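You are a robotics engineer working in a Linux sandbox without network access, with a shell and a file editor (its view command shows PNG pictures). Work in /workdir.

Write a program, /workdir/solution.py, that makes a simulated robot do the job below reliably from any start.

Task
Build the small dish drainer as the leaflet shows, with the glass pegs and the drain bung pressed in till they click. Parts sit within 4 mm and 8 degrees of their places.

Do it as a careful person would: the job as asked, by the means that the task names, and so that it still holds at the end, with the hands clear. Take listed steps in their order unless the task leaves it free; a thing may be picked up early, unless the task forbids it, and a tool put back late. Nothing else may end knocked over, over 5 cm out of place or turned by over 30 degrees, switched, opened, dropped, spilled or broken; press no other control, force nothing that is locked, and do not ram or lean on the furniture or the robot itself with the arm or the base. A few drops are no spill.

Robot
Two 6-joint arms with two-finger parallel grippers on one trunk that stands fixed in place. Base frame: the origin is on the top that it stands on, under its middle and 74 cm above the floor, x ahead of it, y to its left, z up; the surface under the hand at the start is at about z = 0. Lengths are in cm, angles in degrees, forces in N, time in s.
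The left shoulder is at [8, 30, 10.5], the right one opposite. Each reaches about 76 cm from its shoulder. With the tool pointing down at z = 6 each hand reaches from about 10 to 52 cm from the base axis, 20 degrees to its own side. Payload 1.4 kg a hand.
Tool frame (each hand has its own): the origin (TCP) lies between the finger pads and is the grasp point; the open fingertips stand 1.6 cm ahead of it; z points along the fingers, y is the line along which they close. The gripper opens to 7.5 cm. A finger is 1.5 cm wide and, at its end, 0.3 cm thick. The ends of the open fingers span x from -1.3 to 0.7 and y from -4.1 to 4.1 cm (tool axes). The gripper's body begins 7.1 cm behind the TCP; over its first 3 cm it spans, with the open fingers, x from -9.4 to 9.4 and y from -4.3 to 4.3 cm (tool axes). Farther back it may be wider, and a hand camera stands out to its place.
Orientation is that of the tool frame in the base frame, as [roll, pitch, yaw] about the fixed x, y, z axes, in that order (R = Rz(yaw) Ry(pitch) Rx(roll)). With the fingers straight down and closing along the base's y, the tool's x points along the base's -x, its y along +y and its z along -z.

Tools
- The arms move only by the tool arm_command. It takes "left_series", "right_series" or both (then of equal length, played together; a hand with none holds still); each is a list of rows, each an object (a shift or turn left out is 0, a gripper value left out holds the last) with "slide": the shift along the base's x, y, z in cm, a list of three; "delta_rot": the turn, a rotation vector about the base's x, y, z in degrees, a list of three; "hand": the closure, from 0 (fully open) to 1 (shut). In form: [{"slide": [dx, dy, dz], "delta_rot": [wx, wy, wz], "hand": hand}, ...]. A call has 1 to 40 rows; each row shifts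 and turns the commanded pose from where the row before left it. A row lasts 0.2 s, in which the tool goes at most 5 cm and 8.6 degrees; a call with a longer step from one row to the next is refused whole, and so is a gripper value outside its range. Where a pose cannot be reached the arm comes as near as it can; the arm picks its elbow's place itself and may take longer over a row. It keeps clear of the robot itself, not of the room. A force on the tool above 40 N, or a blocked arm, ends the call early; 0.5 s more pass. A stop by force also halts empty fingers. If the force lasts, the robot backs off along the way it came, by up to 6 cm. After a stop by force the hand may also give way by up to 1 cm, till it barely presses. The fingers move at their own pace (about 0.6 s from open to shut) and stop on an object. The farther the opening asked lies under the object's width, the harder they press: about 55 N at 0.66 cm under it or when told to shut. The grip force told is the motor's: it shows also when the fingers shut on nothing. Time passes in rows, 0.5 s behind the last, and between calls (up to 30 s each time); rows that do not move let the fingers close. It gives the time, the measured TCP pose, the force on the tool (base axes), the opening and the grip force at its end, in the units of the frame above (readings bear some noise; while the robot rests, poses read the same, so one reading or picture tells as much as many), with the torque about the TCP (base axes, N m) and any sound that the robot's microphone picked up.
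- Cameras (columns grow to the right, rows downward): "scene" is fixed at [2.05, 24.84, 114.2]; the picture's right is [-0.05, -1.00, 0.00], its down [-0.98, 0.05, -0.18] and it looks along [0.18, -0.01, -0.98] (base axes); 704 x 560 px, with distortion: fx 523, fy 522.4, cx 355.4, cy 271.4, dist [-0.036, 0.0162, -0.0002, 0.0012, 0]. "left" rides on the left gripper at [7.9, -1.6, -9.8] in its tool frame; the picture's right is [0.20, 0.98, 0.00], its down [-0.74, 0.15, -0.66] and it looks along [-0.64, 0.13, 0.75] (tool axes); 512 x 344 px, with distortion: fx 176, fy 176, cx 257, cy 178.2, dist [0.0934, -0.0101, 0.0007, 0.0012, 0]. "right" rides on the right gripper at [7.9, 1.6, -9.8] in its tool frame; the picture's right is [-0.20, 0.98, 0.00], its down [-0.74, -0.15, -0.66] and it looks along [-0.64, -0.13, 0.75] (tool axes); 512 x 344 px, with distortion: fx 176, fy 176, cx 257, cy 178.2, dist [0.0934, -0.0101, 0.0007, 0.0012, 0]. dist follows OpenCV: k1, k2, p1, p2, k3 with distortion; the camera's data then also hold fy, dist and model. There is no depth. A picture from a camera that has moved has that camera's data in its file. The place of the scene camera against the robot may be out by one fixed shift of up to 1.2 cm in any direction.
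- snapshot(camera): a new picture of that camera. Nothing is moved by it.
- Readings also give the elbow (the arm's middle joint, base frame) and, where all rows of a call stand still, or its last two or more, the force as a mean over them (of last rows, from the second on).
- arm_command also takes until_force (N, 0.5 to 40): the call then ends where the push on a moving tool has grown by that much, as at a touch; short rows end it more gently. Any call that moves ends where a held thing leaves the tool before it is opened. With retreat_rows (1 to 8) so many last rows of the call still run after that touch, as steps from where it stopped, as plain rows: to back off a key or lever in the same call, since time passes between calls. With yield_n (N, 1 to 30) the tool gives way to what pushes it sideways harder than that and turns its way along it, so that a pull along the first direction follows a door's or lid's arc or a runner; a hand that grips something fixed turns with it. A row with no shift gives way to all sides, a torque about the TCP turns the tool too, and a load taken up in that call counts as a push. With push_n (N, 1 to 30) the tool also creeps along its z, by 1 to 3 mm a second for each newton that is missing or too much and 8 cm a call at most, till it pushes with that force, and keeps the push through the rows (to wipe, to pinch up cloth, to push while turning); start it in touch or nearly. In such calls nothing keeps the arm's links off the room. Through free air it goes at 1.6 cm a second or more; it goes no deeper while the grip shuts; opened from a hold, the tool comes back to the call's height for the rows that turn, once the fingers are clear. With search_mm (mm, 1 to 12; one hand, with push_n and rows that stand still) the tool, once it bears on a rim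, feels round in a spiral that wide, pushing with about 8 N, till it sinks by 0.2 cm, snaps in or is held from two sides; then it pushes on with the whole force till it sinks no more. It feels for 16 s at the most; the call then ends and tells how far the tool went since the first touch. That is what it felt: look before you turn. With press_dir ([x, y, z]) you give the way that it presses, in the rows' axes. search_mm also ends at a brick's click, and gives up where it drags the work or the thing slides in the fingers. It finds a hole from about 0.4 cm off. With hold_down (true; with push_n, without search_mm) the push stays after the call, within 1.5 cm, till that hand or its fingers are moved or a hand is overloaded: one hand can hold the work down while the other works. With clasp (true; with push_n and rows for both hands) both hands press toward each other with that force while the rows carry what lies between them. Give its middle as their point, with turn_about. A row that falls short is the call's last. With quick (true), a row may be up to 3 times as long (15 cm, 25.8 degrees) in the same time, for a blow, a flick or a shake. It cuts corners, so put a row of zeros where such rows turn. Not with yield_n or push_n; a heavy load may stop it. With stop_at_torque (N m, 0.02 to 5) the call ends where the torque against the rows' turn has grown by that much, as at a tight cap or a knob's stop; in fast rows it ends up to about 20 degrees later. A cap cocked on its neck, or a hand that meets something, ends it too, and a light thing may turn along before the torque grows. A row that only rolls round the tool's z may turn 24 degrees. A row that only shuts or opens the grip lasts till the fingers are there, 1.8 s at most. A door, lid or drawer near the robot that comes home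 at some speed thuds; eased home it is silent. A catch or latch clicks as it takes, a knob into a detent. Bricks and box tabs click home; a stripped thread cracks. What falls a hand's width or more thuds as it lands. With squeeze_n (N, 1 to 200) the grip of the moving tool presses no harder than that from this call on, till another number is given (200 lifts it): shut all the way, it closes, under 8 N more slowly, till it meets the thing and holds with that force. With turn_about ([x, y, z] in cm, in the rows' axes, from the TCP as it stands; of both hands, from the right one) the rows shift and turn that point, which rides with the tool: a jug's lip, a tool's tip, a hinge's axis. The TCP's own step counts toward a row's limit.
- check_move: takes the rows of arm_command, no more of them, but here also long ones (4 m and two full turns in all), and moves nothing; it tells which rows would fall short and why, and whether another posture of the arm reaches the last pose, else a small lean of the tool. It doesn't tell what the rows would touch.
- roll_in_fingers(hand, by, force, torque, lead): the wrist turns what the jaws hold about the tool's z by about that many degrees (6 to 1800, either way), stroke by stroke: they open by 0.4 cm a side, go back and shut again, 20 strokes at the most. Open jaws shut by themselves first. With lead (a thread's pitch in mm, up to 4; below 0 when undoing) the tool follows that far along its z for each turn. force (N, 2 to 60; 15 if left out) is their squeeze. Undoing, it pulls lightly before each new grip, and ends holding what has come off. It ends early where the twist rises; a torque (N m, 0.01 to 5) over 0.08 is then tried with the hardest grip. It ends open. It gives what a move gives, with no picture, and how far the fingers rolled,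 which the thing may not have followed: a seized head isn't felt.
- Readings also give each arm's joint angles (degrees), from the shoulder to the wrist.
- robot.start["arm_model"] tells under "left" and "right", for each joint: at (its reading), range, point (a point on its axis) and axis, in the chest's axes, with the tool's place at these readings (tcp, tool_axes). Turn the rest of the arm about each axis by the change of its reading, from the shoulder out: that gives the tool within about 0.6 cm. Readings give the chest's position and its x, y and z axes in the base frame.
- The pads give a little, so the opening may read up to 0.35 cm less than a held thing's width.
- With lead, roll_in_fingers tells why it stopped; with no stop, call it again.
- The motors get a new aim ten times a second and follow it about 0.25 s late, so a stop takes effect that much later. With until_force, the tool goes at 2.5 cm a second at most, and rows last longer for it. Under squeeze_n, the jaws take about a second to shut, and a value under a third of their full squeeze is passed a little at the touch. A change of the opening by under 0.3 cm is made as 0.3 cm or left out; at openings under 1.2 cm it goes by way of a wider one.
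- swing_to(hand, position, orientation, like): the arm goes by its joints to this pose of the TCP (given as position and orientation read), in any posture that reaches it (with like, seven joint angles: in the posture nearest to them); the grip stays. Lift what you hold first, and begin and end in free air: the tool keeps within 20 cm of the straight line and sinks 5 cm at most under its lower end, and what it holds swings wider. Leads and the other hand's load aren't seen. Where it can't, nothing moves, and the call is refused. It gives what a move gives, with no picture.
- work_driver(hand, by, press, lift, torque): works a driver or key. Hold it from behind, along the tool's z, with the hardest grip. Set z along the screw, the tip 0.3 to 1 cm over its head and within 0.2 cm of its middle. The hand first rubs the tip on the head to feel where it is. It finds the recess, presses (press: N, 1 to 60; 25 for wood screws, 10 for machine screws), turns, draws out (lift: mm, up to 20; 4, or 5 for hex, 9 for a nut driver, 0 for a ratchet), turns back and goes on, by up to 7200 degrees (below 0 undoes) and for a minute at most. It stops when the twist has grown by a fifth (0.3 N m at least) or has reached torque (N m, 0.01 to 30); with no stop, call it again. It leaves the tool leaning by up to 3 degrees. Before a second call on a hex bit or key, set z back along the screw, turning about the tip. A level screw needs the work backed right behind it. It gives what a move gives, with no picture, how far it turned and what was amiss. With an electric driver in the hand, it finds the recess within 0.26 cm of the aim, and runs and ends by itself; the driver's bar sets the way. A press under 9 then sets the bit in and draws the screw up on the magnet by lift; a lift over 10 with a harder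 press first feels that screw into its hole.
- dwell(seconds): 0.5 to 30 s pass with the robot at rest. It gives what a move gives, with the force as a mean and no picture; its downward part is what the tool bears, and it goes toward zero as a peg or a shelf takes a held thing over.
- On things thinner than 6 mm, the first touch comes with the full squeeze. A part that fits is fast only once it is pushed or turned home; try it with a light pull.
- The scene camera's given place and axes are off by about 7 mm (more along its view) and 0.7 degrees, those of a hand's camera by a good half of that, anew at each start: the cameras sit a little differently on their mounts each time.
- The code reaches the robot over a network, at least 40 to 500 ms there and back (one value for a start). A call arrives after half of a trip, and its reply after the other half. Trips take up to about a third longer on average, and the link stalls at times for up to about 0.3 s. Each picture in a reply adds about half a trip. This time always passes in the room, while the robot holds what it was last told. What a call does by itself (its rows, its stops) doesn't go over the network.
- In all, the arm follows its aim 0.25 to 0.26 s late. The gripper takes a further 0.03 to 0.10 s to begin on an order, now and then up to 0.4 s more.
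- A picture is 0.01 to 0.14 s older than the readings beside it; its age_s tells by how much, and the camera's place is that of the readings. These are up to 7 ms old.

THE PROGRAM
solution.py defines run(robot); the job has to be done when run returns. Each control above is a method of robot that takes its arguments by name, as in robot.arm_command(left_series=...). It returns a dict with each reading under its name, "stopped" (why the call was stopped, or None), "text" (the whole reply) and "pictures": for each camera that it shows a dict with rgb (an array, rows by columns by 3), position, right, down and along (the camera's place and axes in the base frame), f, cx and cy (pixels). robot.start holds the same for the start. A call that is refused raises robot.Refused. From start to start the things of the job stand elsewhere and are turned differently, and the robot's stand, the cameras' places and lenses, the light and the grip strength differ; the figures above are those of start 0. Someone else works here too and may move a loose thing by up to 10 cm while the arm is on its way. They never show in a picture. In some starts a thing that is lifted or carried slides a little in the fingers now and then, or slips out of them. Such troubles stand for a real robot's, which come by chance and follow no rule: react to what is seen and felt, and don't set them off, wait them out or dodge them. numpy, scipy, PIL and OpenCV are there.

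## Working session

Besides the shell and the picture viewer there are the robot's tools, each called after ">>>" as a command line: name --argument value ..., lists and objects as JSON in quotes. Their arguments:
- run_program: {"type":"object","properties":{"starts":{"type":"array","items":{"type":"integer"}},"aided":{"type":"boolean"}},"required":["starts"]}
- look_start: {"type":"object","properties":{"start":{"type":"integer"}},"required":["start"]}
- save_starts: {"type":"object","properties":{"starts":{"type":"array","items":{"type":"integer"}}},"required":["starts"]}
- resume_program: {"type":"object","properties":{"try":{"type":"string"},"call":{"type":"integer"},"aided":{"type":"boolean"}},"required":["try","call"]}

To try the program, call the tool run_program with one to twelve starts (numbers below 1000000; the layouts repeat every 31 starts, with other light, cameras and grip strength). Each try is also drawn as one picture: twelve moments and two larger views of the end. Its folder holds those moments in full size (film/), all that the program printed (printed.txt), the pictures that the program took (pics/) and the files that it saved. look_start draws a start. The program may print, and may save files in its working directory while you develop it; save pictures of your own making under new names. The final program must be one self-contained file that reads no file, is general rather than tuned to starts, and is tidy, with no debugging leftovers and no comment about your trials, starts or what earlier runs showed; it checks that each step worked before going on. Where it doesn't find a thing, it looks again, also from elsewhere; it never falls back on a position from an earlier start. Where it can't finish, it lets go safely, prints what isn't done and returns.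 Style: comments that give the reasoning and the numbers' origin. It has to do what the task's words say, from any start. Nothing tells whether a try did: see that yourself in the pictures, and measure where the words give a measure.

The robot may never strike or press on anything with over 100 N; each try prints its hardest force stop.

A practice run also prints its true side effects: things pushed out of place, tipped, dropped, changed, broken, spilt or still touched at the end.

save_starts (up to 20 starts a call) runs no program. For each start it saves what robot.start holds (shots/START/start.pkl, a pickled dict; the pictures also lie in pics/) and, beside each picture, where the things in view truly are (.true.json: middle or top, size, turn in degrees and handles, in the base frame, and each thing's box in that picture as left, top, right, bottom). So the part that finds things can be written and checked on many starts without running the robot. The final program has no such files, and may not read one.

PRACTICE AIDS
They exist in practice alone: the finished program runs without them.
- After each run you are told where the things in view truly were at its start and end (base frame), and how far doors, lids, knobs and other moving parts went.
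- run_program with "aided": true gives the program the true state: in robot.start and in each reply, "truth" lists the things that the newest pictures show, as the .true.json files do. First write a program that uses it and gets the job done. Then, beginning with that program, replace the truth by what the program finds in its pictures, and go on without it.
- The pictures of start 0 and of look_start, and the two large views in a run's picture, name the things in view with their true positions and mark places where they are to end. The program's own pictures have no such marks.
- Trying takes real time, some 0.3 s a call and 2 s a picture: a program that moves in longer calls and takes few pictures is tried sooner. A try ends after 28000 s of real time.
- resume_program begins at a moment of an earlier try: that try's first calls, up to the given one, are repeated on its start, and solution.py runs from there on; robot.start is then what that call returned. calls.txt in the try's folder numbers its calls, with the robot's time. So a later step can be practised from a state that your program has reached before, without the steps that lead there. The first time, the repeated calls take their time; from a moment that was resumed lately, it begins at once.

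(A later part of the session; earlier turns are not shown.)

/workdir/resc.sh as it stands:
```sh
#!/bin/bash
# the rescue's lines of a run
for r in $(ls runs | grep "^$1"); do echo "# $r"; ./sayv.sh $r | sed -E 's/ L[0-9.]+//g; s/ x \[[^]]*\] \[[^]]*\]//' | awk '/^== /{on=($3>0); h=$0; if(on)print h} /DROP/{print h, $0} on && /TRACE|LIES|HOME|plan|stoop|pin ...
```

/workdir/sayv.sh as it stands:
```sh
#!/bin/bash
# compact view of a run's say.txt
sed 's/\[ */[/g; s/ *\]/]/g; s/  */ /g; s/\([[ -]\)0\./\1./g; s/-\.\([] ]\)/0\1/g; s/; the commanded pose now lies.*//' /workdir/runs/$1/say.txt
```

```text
truly, at the start (base frame, cm): drainer base middle [26.8, 27.1, 1.2], turned -95.0 degrees; drainer rail middle [44.8, 45.1, 0.9], turned -90.0 degrees; drainer rail middle [44.0, 12.0, 0.9], turned -90.0 degrees; plate hoop middle [19.3, 60.7, 5.1], turned -3.0 degrees; plate hoop middle [22.7, 60.6, 5.1], turned -3.0 degrees; plate hoop middle [26.0, 60.4, 5.1], turned -3.0 degrees; plate hoop middle [29.4, 60.3, 5.1], turned -3.0 degrees; plate hoop middle [32.8, 60.1, 5.1], turned -3.0 degrees; plate hoop middle [36.2, 59.9, 5.1], turned -3.0 degrees; plate hoop middle [39.6, 59.8, 5.1], turned -3.0 degrees; cutlery cup middle [17.8, 1.2, 4.3], turned -90.0 degrees; cup divider middle [24.8, -6.7, 5.7], turned -86.0 degrees; glass peg middle [31.4, -3.1, 5.6], turned -59.0 degrees; glass peg middle [36.2, -0.2, 5.6], turned -59.0 degrees; glass peg middle [34.3, -7.9, 5.6], turned -59.0 degrees; glass peg middle [39.0, -5.0, 5.6], turned -59.0 degrees
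truly, at the end (base frame, cm): drainer base middle [26.8, 27.1, 1.2], turned -95.0 degrees; drainer rail middle [36.2, 30.7, 1.7], turned -95.0 degrees; drainer rail middle [27.2, 31.5, 1.7], turned 85.0 degrees; plate hoop middle [19.3, 60.7, 5.1], turned -3.0 degrees; plate hoop middle [22.7, 60.6, 5.1], turned -3.0 degrees; plate hoop middle [32.0, 34.5, 5.5], turned -95.0 degrees; plate hoop middle [32.4, 37.9, 5.5], turned -95.0 degrees; plate hoop middle [32.7, 41.3, 5.5], turned -95.0 degrees; cutlery cup middle [30.0, 11.8, 5.1], turned -95.0 degrees; cup divider middle [30.1, 11.8, 6.5], turned 85.0 degrees; glass peg middle [20.7, 43.2, 6.1], turned 35.0 degrees; glass peg middle [36.5, -0.7, 5.6], turned -53.0 degrees; glass peg middle [20.1, 35.7, 6.1], turned 53.0 degrees; glass peg middle [39.8, -5.2, 5.6], turned -53.0 degrees; drain bung middle [5.1, -2.9, 1.2], turned 163.0 degrees; seal ring middle [18.0, -48.0, 1.0], turned -90.0 degrees
Starting over: the hoop was dropped.
Starting over: the divider was dropped.
Starting over: the divider was wedged, and had to be dragged clear.
Starting over: the divider was wedged, and had to be dragged clear.
Starting over: the bung was dropped.
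Starting over: the bung was wedged, and had to be dragged clear.
Starting over: the bung was wedged, and had to be dragged clear.
Starting over: the bung was wedged, and had to be dragged clear.
Leaving it for now: neither arm can take the bung as it lies.
Starting over: the bung was wedged, and had to be dragged clear.
Leaving it for now: neither arm can take the bung as it lies.
Not done: hoop, hoop, hoop, hoop, peg, peg, bung.

start 168: the program ran to its end; ended at 3206 s after 1370 calls; force stops 1, the hardest at 54 N; side effects: wf core mineral tipped; wf core mineral was pushed out of place; wf shell0 was pushed out of place; wf core sediment was pushed out of place; picture: runs/028_start168/film.png
truly, at the start (base frame, cm): drainer base middle [26.0, 31.2, 1.2], turned -89.0 degrees; drainer rail middle [41.8, 50.8, 0.9], turned -94.0 degrees; drainer rail middle [42.8, 19.3, 0.9], turned -86.0 degrees; plate hoop middle [10.7, 60.5, 5.1], turned 7.0 degrees; plate hoop middle [14.1, 60.9, 5.1], turned 7.0 degrees; plate hoop middle [17.5, 61.3, 5.1], turned 7.0 degrees; plate hoop middle [20.9, 61.7, 5.1], turned 7.0 degrees; plate hoop middle [24.2, 62.1, 5.1], turned 7.0 degrees; plate hoop middle [27.6, 62.5, 5.1], turned 7.0 degrees; plate hoop middle [31.0, 62.9, 5.1], turned 7.0 degrees; cutlery cup middle [16.9, 4.4, 4.3], turned -92.0 degrees; cup divider middle [28.1, -7.0, 5.7], turned -75.0 degrees; glass peg middle [31.1, 7.1, 5.6], turned -85.0 degrees; glass peg middle [36.7, 7.5, 5.6], turned -85.0 degrees; glass peg middle [31.5, 1.5, 5.6], turned -85.0 degrees; glass peg middle [37.1, 2.0, 5.6], turned -85.0 degrees
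truly, at the end (base frame, cm): drainer base middle [26.0, 31.2, 1.2], turned -89.0 degrees; drainer rail middle [34.9, 35.8, 1.7], turned -89.0 degrees; drainer rail middle [25.9, 35.8, 1.7], turned 91.0 degrees; plate hoop middle [10.7, 60.5, 5.1], turned 7.0 degrees; plate hoop middle [30.4, 39.3, 5.5], turned -89.0 degrees; plate hoop middle [30.3, 42.6, 5.5], turned -90.0 degrees; plate hoop middle [30.3, 46.0, 5.5], turned -90.0 degrees; cutlery cup middle [30.6, 16.2, 5.1], turned -89.0 degrees; cup divider middle [30.6, 16.2, 6.5], turned -89.0 degrees; glass peg middle [18.3, 46.7, 6.1], turned -20.0 degrees; glass peg middle [37.1, 7.1, 5.6], turned -82.0 degrees; glass peg middle [18.4, 39.2, 6.1], turned 1.0 degrees; glass peg middle [37.8, 1.6, 5.6], turned -83.0 degrees; drain bung middle [18.6, 16.2, 2.2], turned -14.0 degrees; seal ring middle [18.0, -43.0, 1.0], turned -90.0 degrees; seal ring middle [18.0, -52.0, 1.0], turned -90.0 degrees
Starting over: the rail slipped out of the fingers.
Starting over: the rail was wedged, and had to be dragged clear.
Starting over: the rail was wedged, and had to be dragged clear.
Starting over: the rail was dropped.
Starting over: the rail slipped out of the fingers.
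Starting over: the rail slipped out of the fingers.
Starting over: the hoop was dropped.
Starting over: the hoop was dropped.
Starting over: the divider was dropped.
Starting over: the divider was wedged, and had to be dragged clear.
Starting over: the divider was wedged, and had to be dragged clear.
Starting over: the divider was wedged, and had to be dragged clear.
Leaving it for now: neither arm can take the divider as it lies.
Starting over: the bung is not at its place.
Starting over: the fingers met something on their way down.
Starting over: the bung was dropped.
Starting over: the bung was not between the fingers, which shut to 2.62 cm.
Starting over: the bung was not between the fingers, which shut to 0.0 cm.
Starting over: the divider was not between the fingers, which shut to 0.0 cm.
Starting over: the divider was not between the fingers, which shut to 0.0 cm.
Not done: hoop, hoop, hoop, hoop, peg, peg.

start 169: the program ran to its end; ended at 2854 s after 1345 calls; force stops 0; side effects: none; picture: runs/028_start169/film.png
truly, at the start (base frame, cm): drainer base middle [27.3, 31.4, 1.2], turned -87.0 degrees; drainer rail middle [44.1, 50.3, 0.9], turned -90.0 degrees; drainer rail middle [44.0, 13.0, 0.9], turned -92.0 degrees; plate hoop middle [16.8, 65.8, 5.1], turned -8.0 degrees; plate hoop middle [20.2, 65.3, 5.1], turned -8.0 degrees; plate hoop middle [23.6, 64.8, 5.1], turned -8.0 degrees; plate hoop middle [26.9, 64.3, 5.1], turned -8.0 degrees; plate hoop middle [30.3, 63.8, 5.1], turned -8.0 degrees; plate hoop middle [33.7, 63.4, 5.1], turned -8.0 degrees; plate hoop middle [37.0, 62.9, 5.1], turned -8.0 degrees; cutlery cup middle [23.7, 4.4, 4.3], turned -95.0 degrees; cup divider middle [23.9, -4.3, 5.7], turned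 -103.0 degrees; glass peg middle [32.9, 2.8, 5.6], turned -87.0 degrees; glass peg middle [38.5, 3.1, 5.6], turned -87.0 degrees; glass peg middle [33.2, -2.8, 5.6], turned -87.0 degrees; glass peg middle [38.8, -2.5, 5.6], turned -87.0 degrees
truly, at the end (base frame, cm): drainer base middle [26.2, 37.1, 2.5], turned -85.0 degrees; drainer rail middle [34.8, 42.3, 3.4], turned -85.0 degrees; drainer rail middle [25.8, 41.4, 3.4], turned 95.0 degrees; plate hoop middle [29.5, 51.5, 7.9], turned -85.0 degrees; plate hoop middle [20.4, 65.3, 5.1], turned -8.0 degrees; plate hoop middle [30.8, 30.5, 3.8], turned -85.0 degrees; plate hoop middle [27.0, 64.3, 5.1], turned -8.0 degrees; plate hoop middle [30.3, 63.8, 5.1], turned -8.0 degrees; plate hoop middle [33.7, 63.4, 5.1], turned -8.0 degrees; plate hoop middle [37.1, 62.9, 5.1], turned -8.0 degrees; cutlery cup middle [32.2, 22.4, 5.3], turned -85.0 degrees; cup divider middle [32.2, 22.3, 6.7], turned -85.0 degrees; glass peg middle [17.4, 51.4, 8.6], turned 24.0 degrees; glass peg middle [38.8, 2.9, 5.6], turned -84.0 degrees; glass peg middle [19.1, 45.8, 3.6], turned 69.0 degrees; glass peg middle [39.3, -2.7, 5.6], turned -84.0 degrees
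Starting over: the rail is not at its place.
Starting over: the rail was dropped.
Starting over: the hoop was dropped.
Leaving it for now: neither arm can take the hoop as it lies.
Leaving it for now: neither arm can take the hoop as it lies.
Starting over: the hoop was dropped.
Leaving it for now: neither arm can take the hoop as it lies.
Leaving it for now: neither arm can take the hoop as it lies.
Starting over: the cup was dropped.
Starting over: the divider was dropped.
Starting over: the peg was dropped.
Starting over: the peg was not between the fingers, which shut to 0.0 cm.
Starting over: the peg slipped out of the fingers.
Starting over: the peg was not between the fingers, which shut to 0.0 cm.
Starting over: the peg slipped out of the fingers.
Starting over: the base is not at its place.
Leaving it for now: the base was not found.
Leaving it for now: the base was not found.
Leaving it for now: the base was not found.
Leaving it for now: the base was not found.
Leaving it for now: the base was not found.
Leaving it for now: the base was not found.
Leaving it for now: the base was not found.
Leaving it for now: the base was not found.
Leaving it for now: the base was not found.
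Leaving it for now: the base was not found.
Not done: hoop, hoop, hoop, hoop, hoop, hoop, peg, peg, peg, bung.

start 170: the program ran to its end; ended at 4849 s after 2183 calls; force stops 2, the hardest at 54 N; side effects: none; picture: runs/028_start170/film.png
truly, at the start (base frame, cm): drainer base middle [28.3, 34.0, 1.2], turned -91.0 degrees; drainer rail middle [44.0, 48.0, 0.9], turned -90.0 degrees; drainer rail middle [44.0, 17.0, 0.9], turned -90.0 degrees; plate hoop middle [13.5, 65.4, 5.1], turned -13.0 degrees; plate hoop middle [16.8, 64.7, 5.1], turned -13.0 degrees; plate hoop middle [20.1, 64.0, 5.1], turned -13.0 degrees; plate hoop middle [23.5, 63.2, 5.1], turned -13.0 degrees; plate hoop middle [26.8, 62.5, 5.1], turned -13.0 degrees; cutlery cup middle [18.0, 8.3, 4.3], turned -92.0 degrees; cup divider middle [28.6, -8.0, 5.7], turned -106.0 degrees; glass peg middle [31.6, 5.7, 5.6], turned -71.0 degrees; glass peg middle [36.9, 7.5, 5.6], turned -71.0 degrees; glass peg middle [33.4, 0.4, 5.6], turned -71.0 degrees; glass peg middle [38.7, 2.2, 5.6], turned -71.0 degrees; drain bung middle [10.8, -3.7, 1.3], turned -114.0 degrees; black filter cartridge middle [42.5, -25.5, 4.0], turned -90.0 degrees
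truly, at the end (base frame, cm): drainer base middle [28.3, 34.0, 1.2], turned -91.0 degrees; drainer rail middle [37.4, 38.3, 1.7], turned -91.0 degrees; drainer rail middle [28.3, 38.5, 1.7], turned 89.0 degrees; plate hoop middle [32.9, 41.8, 5.5], turned 89.0 degrees; plate hoop middle [32.9, 45.0, 5.5], turned -91.0 degrees; plate hoop middle [32.9, 48.5, 5.5], turned -91.0 degrees; cutlery cup middle [41.3, 9.1, 2.8], turned 114.0 degrees; cup divider middle [28.9, -8.6, 5.7], turned -99.0 degrees; glass peg middle [21.0, 49.6, 6.1], turned 100.0 degrees; glass peg middle [42.2, 1.6, 5.6], turned -75.0 degrees; glass peg middle [20.9, 42.1, 6.1], turned -1.0 degrees; glass peg middle [43.5, -3.9, 5.6], turned -77.0 degrees; drain bung middle [20.6, 19.1, 2.2], turned -61.0 degrees; seal ring middle [18.0, -52.0, 1.0], turned -90.0 degrees; seal rest middle [18.0, -43.0, 0.4], turned -90.0 degrees; filter base middle [31.0, -50.0, 3.0], turned -90.0 degrees
Starting over: the rail has been moved.
Starting over: the rail was dropped.
Starting over: the hoop was dropped.
Starting over: the hoop did not go into its seat from this grip.
Starting over: the hoop stand is not at its place.
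Starting over: the hoop was dropped.
Starting over: the hoop was not between the fingers, which shut to 0.0 cm.
Starting over: the hoop was not between the fingers, which shut to 0.0 cm.
Starting over: the hoop was not between the fingers, which shut to 0.0 cm.
Starting over: the cup slipped out of the fingers.
Starting over: the cup was not between the fingers, which shut to 0.0 cm.
Starting over: the cup was not between the fingers, which shut to 0.0 cm.
Starting over: the cup was not between the fingers, which shut to 0.0 cm.
Starting over: the cup was not between the fingers, which shut to 0.0 cm.
Starting over: the cup was not between the fingers, which shut to 0.0 cm.
Starting over: the cup was not between the fingers, which shut to 0.0 cm.
Starting over: the cup was not between the fingers, which shut to 0.0 cm.
Starting over: the cup was not between the fingers, which shut to 0.0 cm.
Starting over: the cup was not between the fingers, which shut to 0.0 cm.
Starting over: the peg was dropped.
Starting over: the bung was dropped.
Starting over: the cup was not between the fingers, which shut to 0.0 cm.
Starting over: the cup was not between the fingers, which shut to 0.0 cm.
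Starting over: the cup was not between the fingers, which shut to 0.0 cm.
Starting over: the cup was not between the fingers, which shut to 0.0 cm.
Starting over: the cup was not between the fingers, which shut to 0.0 cm.
Starting over: the cup slipped out of the fingers.
Starting over: the cup was not between the fingers, which shut to 0.0 cm.
Starting over: the cup was not between the fingers, which shut to 0.0 cm.
Starting over: the cup was not between the fingers, which shut to 0.0 cm.
Starting over: the cup was not between the fingers, which shut to 0.0 cm.
Not done: hoop, hoop, hoop, hoop, cup, peg, peg, divider.

start 171: the program ran to its end; ended at 3362 s after 1572 calls; force stops 0; side effects: none; picture: runs/028_start171/film.png
truly, at the start (base frame, cm): drainer base middle [27.4, 7.6, 1.2], turned -91.0 degrees; drainer rail middle [49.0, 23.0, 0.9], turned -90.0 degrees; drainer rail middle [47.3, -6.5, 0.9], turned -88.0 degrees; plate hoop middle [24.0, 37.2, 5.1], turned 8.0 degrees; plate hoop middle [27.3, 37.7, 5.1], turned 8.0 degrees; plate hoop middle [30.7, 38.2, 5.1], turned 8.0 degrees; plate hoop middle [34.1, 38.7, 5.1], turned 8.0 degrees; plate hoop middle [37.4, 39.2, 5.1], turned 8.0 degrees; plate hoop middle [40.8, 39.7, 5.1], turned 8.0 degrees; plate hoop middle [44.2, 40.1, 5.1], turned 8.0 degrees; cutlery cup middle [22.6, -19.8, 4.3], turned -88.0 degrees; cup divider middle [32.8, -32.4, 5.7], turned -90.0 degrees; glass peg middle [36.0, -16.6, 5.6], turned -89.0 degrees; glass peg middle [41.6, -16.5, 5.6], turned -89.0 degrees; glass peg middle [36.1, -22.2, 5.6], turned -89.0 degrees; glass peg middle [41.7, -22.1, 5.6], turned -89.0 degrees
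truly, at the end (base frame, cm): drainer base middle [26.3, 7.6, 1.2], turned -94.0 degrees; drainer rail middle [35.6, 11.5, 1.7], turned 86.0 degrees; drainer rail middle [26.6, 12.0, 1.7], turned -94.0 degrees; plate hoop middle [24.0, 37.2, 5.1], turned 8.0 degrees; plate hoop middle [27.3, 37.7, 5.1], turned 8.0 degrees; plate hoop middle [30.7, 38.2, 5.1], turned 8.0 degrees; plate hoop middle [34.1, 38.7, 5.1], turned 8.0 degrees; plate hoop middle [37.3, 39.2, 5.1], turned 8.0 degrees; plate hoop middle [31.5, 18.5, 5.5], turned -94.0 degrees; plate hoop middle [31.7, 21.9, 5.5], turned -94.0 degrees; cutlery cup middle [29.9, -7.6, 5.1], turned -94.0 degrees; cup divider middle [29.9, -7.6, 6.5], turned 86.0 degrees; glass peg middle [19.8, 23.5, 6.1], turned -44.0 degrees; glass peg middle [42.0, -16.4, 5.6], turned -89.0 degrees; glass peg middle [19.3, 16.0, 6.1], turned -43.0 degrees; glass peg middle [42.2, -22.1, 5.6], turned -89.0 degrees
Starting over: the hoop was dropped.
Starting over: the hoop was dropped.
Starting over: the hoop was wedged, and had to be dragged clear.
Starting over: the hoop was wedged, and had to be dragged clear.
Starting over: the hoop was wedged, and had to be dragged clear.
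Leaving it for now: neither arm can take the hoop as it lies.
Starting over: the hoop was not between the fingers, which shut to 1.32 cm.
Starting over: the hoop was dropped.
Starting over: the hoop was wedged, and had to be dragged clear.
Starting over: the hoop was wedged, and had to be dragged clear.
Starting over: the hoop was wedged, and had to be dragged clear.
Leaving it for now: neither arm can take the hoop as it lies.
Starting over: the cup was dropped.
Starting over: the divider was dropped.
Starting over: the bung was dropped.
Starting over: the bung was wedged, and had to be dragged clear.
Starting over: the hoop was not between the fingers, which shut to 0.0 cm.
Starting over: the hoop was not between the fingers, which shut to 0.0 cm.
Starting over: the hoop was wedged, and had to be dragged clear.
Starting over: the hoop was wedged, and had to be dragged clear.
Starting over: the hoop was wedged, and had to be dragged clear.
Leaving it for now: neither arm can take the hoop as it lies.
Starting over: the hoop was wedged, and had to be dragged clear.
Starting over: the hoop was wedged, and had to be dragged clear.
Starting over: the hoop was wedged, and had to be dragged clear.
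Leaving it for now: neither arm can take the hoop as it lies.
Not done: hoop, hoop, hoop, hoop, hoop, peg, peg.
```

```bash
cd /workdir; grep -h RSS runs/028*/say.txt; W=200 ./resc.sh 028_start164 | grep -A28 "DROP cup" | cut -c1-190
```

```text
RSS 345 calls 772 views 200
RSS 234 calls 580 views 148
RSS 334 calls 606 views 166
RSS 298 calls 2387 views 848
RSS 347 calls 1683 views 529
RSS 288 calls 1151 views 315
RSS 331 calls 6071 views 1382
RSS 283 calls 781 views 177
RSS 311 calls 1370 views 400
RSS 332 calls 1345 views 409
RSS 335 calls 2183 views 643
RSS 328 calls 1572 views 480
== cup 0 310  DROP cup 1 [17.82 4.96 12.27] c324
== cup 1 328
 TRACE v84 [17.5 5.51 16.6] 397/0.92 [16.7 -4.1 2.6] [-.45 -.89 .] 395/0.91 [16.7 -4.2 2.6] [-.45 -.89 0] 395/0.91 [16.7 -4.1 2.6] [-.45 -.89 .]
 TRACE v91 [16.68 -4.15 2.62] 510/0.91 [16.6 -4.1 2.6] [-.45 -.89 .01] 416/0.83 [16.6 -4.1 2.6] [.45 .9 .] 415/0.83 [16.6 -4.1 2.6] [.45 .9 .]
 LIES [16.59 -4.14 2.64] [-.45 -.89 .01] sink -1.00
 plan 8.3 right grip 2.2 axis [.29 .58 -.77] to [23. 2. .] [. . 1.] [.76 0 -.65]
 BARRED right [10.22 -4.9 3.31] [.29 .58 -.77]
 BARRED right [10.21 -4.91 2.31] [.29 .58 -.77]
 BARRED right [10.22 -4.91 2.76] [.29 .58 -.77]
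 BARRED right [19.78 -9.7 3.28] [.29 .58 -.77]
 BARRED right [19.78 -9.71 2.28] [.29 .58 -.77]
 BARRED right [19.78 -9.71 2.73] [.29 .58 -.77]
 plan 5.9 right grip 1.9 axis [0 . -1.] to [26.68 4.12 2.8] [-.87 -.5 .] [.01 . -1.]
 stoop [.47 -.06 -3.74 -.44 .54 -.18] [-.15 -.45 3.74] [1.6 1.3 16.]
TROUBLE the cup was not between the fingers, which shut to .0 cm
== cup 2 393
 TRACE v102 [16.59 -4.14 2.64] 341/0.71 [16.3 -4.2 3.] [-.43 -.9 .02] 333/0.85 [16.4 -4.2 2.9] [.43 .9 .02] 332/0.85 [16.4 -4.2 2.9] [.43 .9 -.04]
 TRACE v109 [32.98 15.92 .8] 152/0.81 [16.5 -4.4 2.8] [-.43 -.9 .01] 151/0.81 [16.5 -4.4 2.8] [-.43 -.9 .01] 147/0.72 [16.5 -4.4 2.7] [.43 .9 .]
 TRACE v116 [28.71 2.86 2.64] 234/0.80 [16.7 -4.5 2.7] [.43 .9 0] 231/0.76 [16.4 -4.4 2.8] [-.43 -.9 .02] 230/0.79 [16.4 -4.4 2.8] [.43 .9 -.01]
 TRACE v123 [16.59 9.86 2.64] 246/0.77 [16.2 -4.2 2.9] [-.43 -.9 .01] 243/0.79 [16.2 -4.2 2.8] [.43 .9 .] 242/0.77 [16.2 -4.2 2.9] [-.43 -.9 .01]
 TRACE v130 [4.46 2.86 2.64] 299/0.86 [16.4 -3.8 3.1] [.43 .91 .] 277/0.84 [16.2 -4.2 3.] [.43 .9 0] 276/0.84 [16.2 -4.2 3.] [.43 .9 0]
 LIES [16.34 -4.23 2.97] [-.43 -.9 .02] sink -1.00
 BARRED right [9.99 -5.11 3.68] [.27 .58 -.77]
 BARRED right [9.98 -5.12 2.68] [.27 .58 -.77]
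 BARRED right [9.98 -5.12 3.13] [.27 .58 -.77]
 BARRED right [19.65 -9.72 3.62] [.27 .58 -.77]
 BARRED right [19.64 -9.73 2.62] [.27 .58 -.77]
 BARRED right [19.64 -9.73 3.07] [.27 .58 -.77]
 BARRED right [10.17 -4.75 5.12] [0 . -1.]
```

```bash
cd /workdir; ls; wc -l src/*.py; cat build.sh; cat src/dev.py; cat ex10.py
```

```text
T1.pkl
T2.pkl
T3.pkl
__pycache__
a.txt
arm1.py
b.txt
base0.py
base1.py
base2.py
build.sh
cal009.pkl
cal1.py
ctl1.py
devlib.py
dig.py
downs.py
drops.py
dv.py
ex1.py
ex10.py
ex2.py
ex3.py
ex4.py
ex5.py
ex6.py
ex7.py
ex8.py
ex9.py
fing.pkl
fing0.py
fing1.py
geo0.py
gridv.py
held.pkl
kin.py
mont.py
part.sh
pics
pk.py
resc.sh
rp.py
runs
sayv.sh
shots
show.py
solution.py
src
src_014
src_016
src_020
src_022
src_024
src_026
src_027
src_028
start0
sub.py
t.sh
t_.py
tdet.py
tfall.py
tplan.py
trel.pkl
trel.py
ttray.py
v
vis0.py
zoom.py
   114 src/1_geom.py
   322 src/2_shapes.py
   179 src/3_vision.py
   382 src/4_scene.py
   173 src/5_arm.py
    70 src/6_calib.py
   360 src/7_plan.py
   742 src/8_job.py
    73 src/dev.py
  2415 total
#!/bin/bash
# build.sh [extra dev files...]: concatenates the sources into solution.py
cd /workdir; cat src/[1-9]_*.py "$@" > solution.py; python3 -m py_compile solution.py && wc -l solution.py

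# ---- development hooks (not part of the final program)
import pickle, os
np.set_printoptions(precision=2, suppress=True, linewidth=200)
_say = open('say.txt', 'w')
def say(*a, **k): print(*a, **k, file=_say, flush=True)
LOG = []
TAG = ['']
TRUTH = [None]
_log = open('log.pkl', 'wb')
def _flush(upto):
    for i in range(upto):
        if LOG[i]:
            pickle.dump(('view', LOG[i]), _log); LOG[i] = None
    _log.flush()
_view_init = View.__init__
def _logged_view(self, picture, arm):
    _view_init(self, picture, arm)
    self.n = len(LOG)
    _flush(len(LOG) - 16)
    LOG.append(dict(pic=picture, side=arm.side, q=self.q, opening=arm.opening, tag=TAG[0], offsets=arm.chain.offsets.copy(),
                    stand=arm.chain.stand.copy(), mount=arm.mount.copy(), fits=[], truth=TRUTH[0], call=CALLS[0],
                    things=[(t.kind.name, t.pose.copy() if t.root.local is not None else None, t.missing, t.parent.kind.name if isinstance(t.parent, Thing) else t.parent and 'arm') for t in JOB[0].scene.things], table=arm.table))
View.__init__ = _logged_view
_fit_init = Fit.__init__
def _logged_fit(self, view, outline, guess, doubt):
    _fit_init(self, view, outline, guess, doubt)
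    if hasattr(view, 'n') and LOG[view.n] and (self.share > .55 or not TAG[0].startswith('search')): LOG[view.n]['fits'].append(dict(rows=outline.astype(np.float32), guess=guess, doubt=doubt, pose=self.pose, share=self.share, count=self.count))
Fit.__init__ = _logged_fit
_send = Arm.send
def _logged_send(self, rows, **o):
    r = _send(self, rows, **o)
    extra = [l for l in r['text'].split('\n') if not l.startswith(('left_', 'right_', 'chest', 't:', 'left joints', 'right joints'))]
    T = self.pose
    extra += [f'{k}={v}' for k, v in r.items() if not k.startswith(('left', 'right', 'chest')) and not k.startswith('the left tool went') and k not in ('t', 'text', 'stopped', 'pictures', 'truth')]
    extra = [e for e in extra if not e.startswith('stops so far')]
    if VERBOSE[0] or extra or r['stopped']:
        say(' >%d t%.0f %s p' % (CALLS[0], r['t'], self.side[0]), T[:3, 3], 'z', T[:3, 2], 'F', self.force, 'op', self.opening, o or '', (r['stopped'] or '').split(';')[0], [e for e in extra if not e.startswith('stopped')] or '')
    return r
Arm.send = _logged_send
JOB = [None]
_job_init = Job.__init__
def _logged_job(self, robot):
    JOB[0] = self; _job_init(self, robot)
Job.__init__ = _logged_job
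VERBOSE = [False]
CALLS = [0]
class Counted:
    def __init__(s, r): pickle.dump(('start', dict(r.start)), _log); s.r = r; s.start = r.start; s.Refused = r.Refused; s.truth = {}
    def __getattr__(s, k):
        f = getattr(s.r, k)
        def g(**a):
            CALLS[0] += 1
            r = f(**a)
            if k == 'snapshot': TRUTH[0] = r.get('truth')
            return r
        return g
def save_log(robot):
    _flush(len(LOG))
    import resource; say('RSS', resource.getrusage(resource.RUSAGE_SELF).ru_maxrss // 1024, 'calls', CALLS[0], 'views', len(LOG))
def _snap(scene, part):
    return dict(things=[(t.kind.name, t.pose.copy() if t.root.local is not None else None, t.fallen) for t in scene.things], part=scene.things.index(part), bare=scene.bare.copy(), n=len(LOG),
                arms={a.side: (a.chain.offsets.copy(), a.chain.stand.copy(), a.q.copy()) for a in JOB[0].arms})
_planner_init = Planner.__init__
def _logged_planner(self, scene, arms, part, seat, failed):
    _planner_init(self, scene, arms, part, seat, failed)
    pickle.dump(('plans', dict(_snap(scene, part), seat=seat, order=[(c, a.side) for c, a in arms], failed=[g.pose for g in failed])), _log)
Planner.__init__ = _logged_planner
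_trace = Scene.trace
def _logged_trace(self, views, part, centre, hunches):
    pickle.dump(('hunts', dict(_snap(self, part), views=[v.n for v in views], centre=centre, hunches=list(hunches))), _log)
    return _trace(self, views, part, centre, hunches)
Scene.trace = _logged_trace

SHORT = True
DROP = dict(rail=.2, hoop=.45, cup=.4, divider=1, peg=.25, bung=1)
class Ex(Job):
    def insert(self, part, seat):
        rng, arm, how = self.rng, self.arm, HANDLING[part.kind]
        if part in self.tested or rng.random() > DROP[part.kind.name]:
            self.tested.append(part)
            return super().insert(part, seat)
        self.tested.append(part)
        stage = rng.choice(3, p=(.35, .45, .2))
        self.lift(rng.uniform(.3, 2.5))
        goal = shifted(self.tray.pose @ seat, (how.entry + rng.uniform(.5, 2.5)) * Z) @ inv(part.local)
        if stage:
            path = arm.route(arm.chain.solve(goal, pivot=self.pivot)[0], OVER_ALL, self.pivot)
            arm.follow(path if stage == 2 else path[:int(len(path) * rng.uniform(.1, .8)) + 1])
        say(' DROP', part.kind.name, stage, part.pose[:3, 3], 'c%d' % CALLS[0])
        arm.load = None
        arm.grip(self.grip.width + 1); arm.send([{}] * 3)
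        raise Fallen(part, 'was dropped')
    def build(self):
        self.rng = rng = np.random.default_rng(int(self.arm.robot.start['pictures']['left']['rgb'].sum()))
        self.tested = []
        if SHORT: self.hoops = self.hoops[-3:]; self.pegs = self.pegs[:2]
        super().build()
Job = Ex
```

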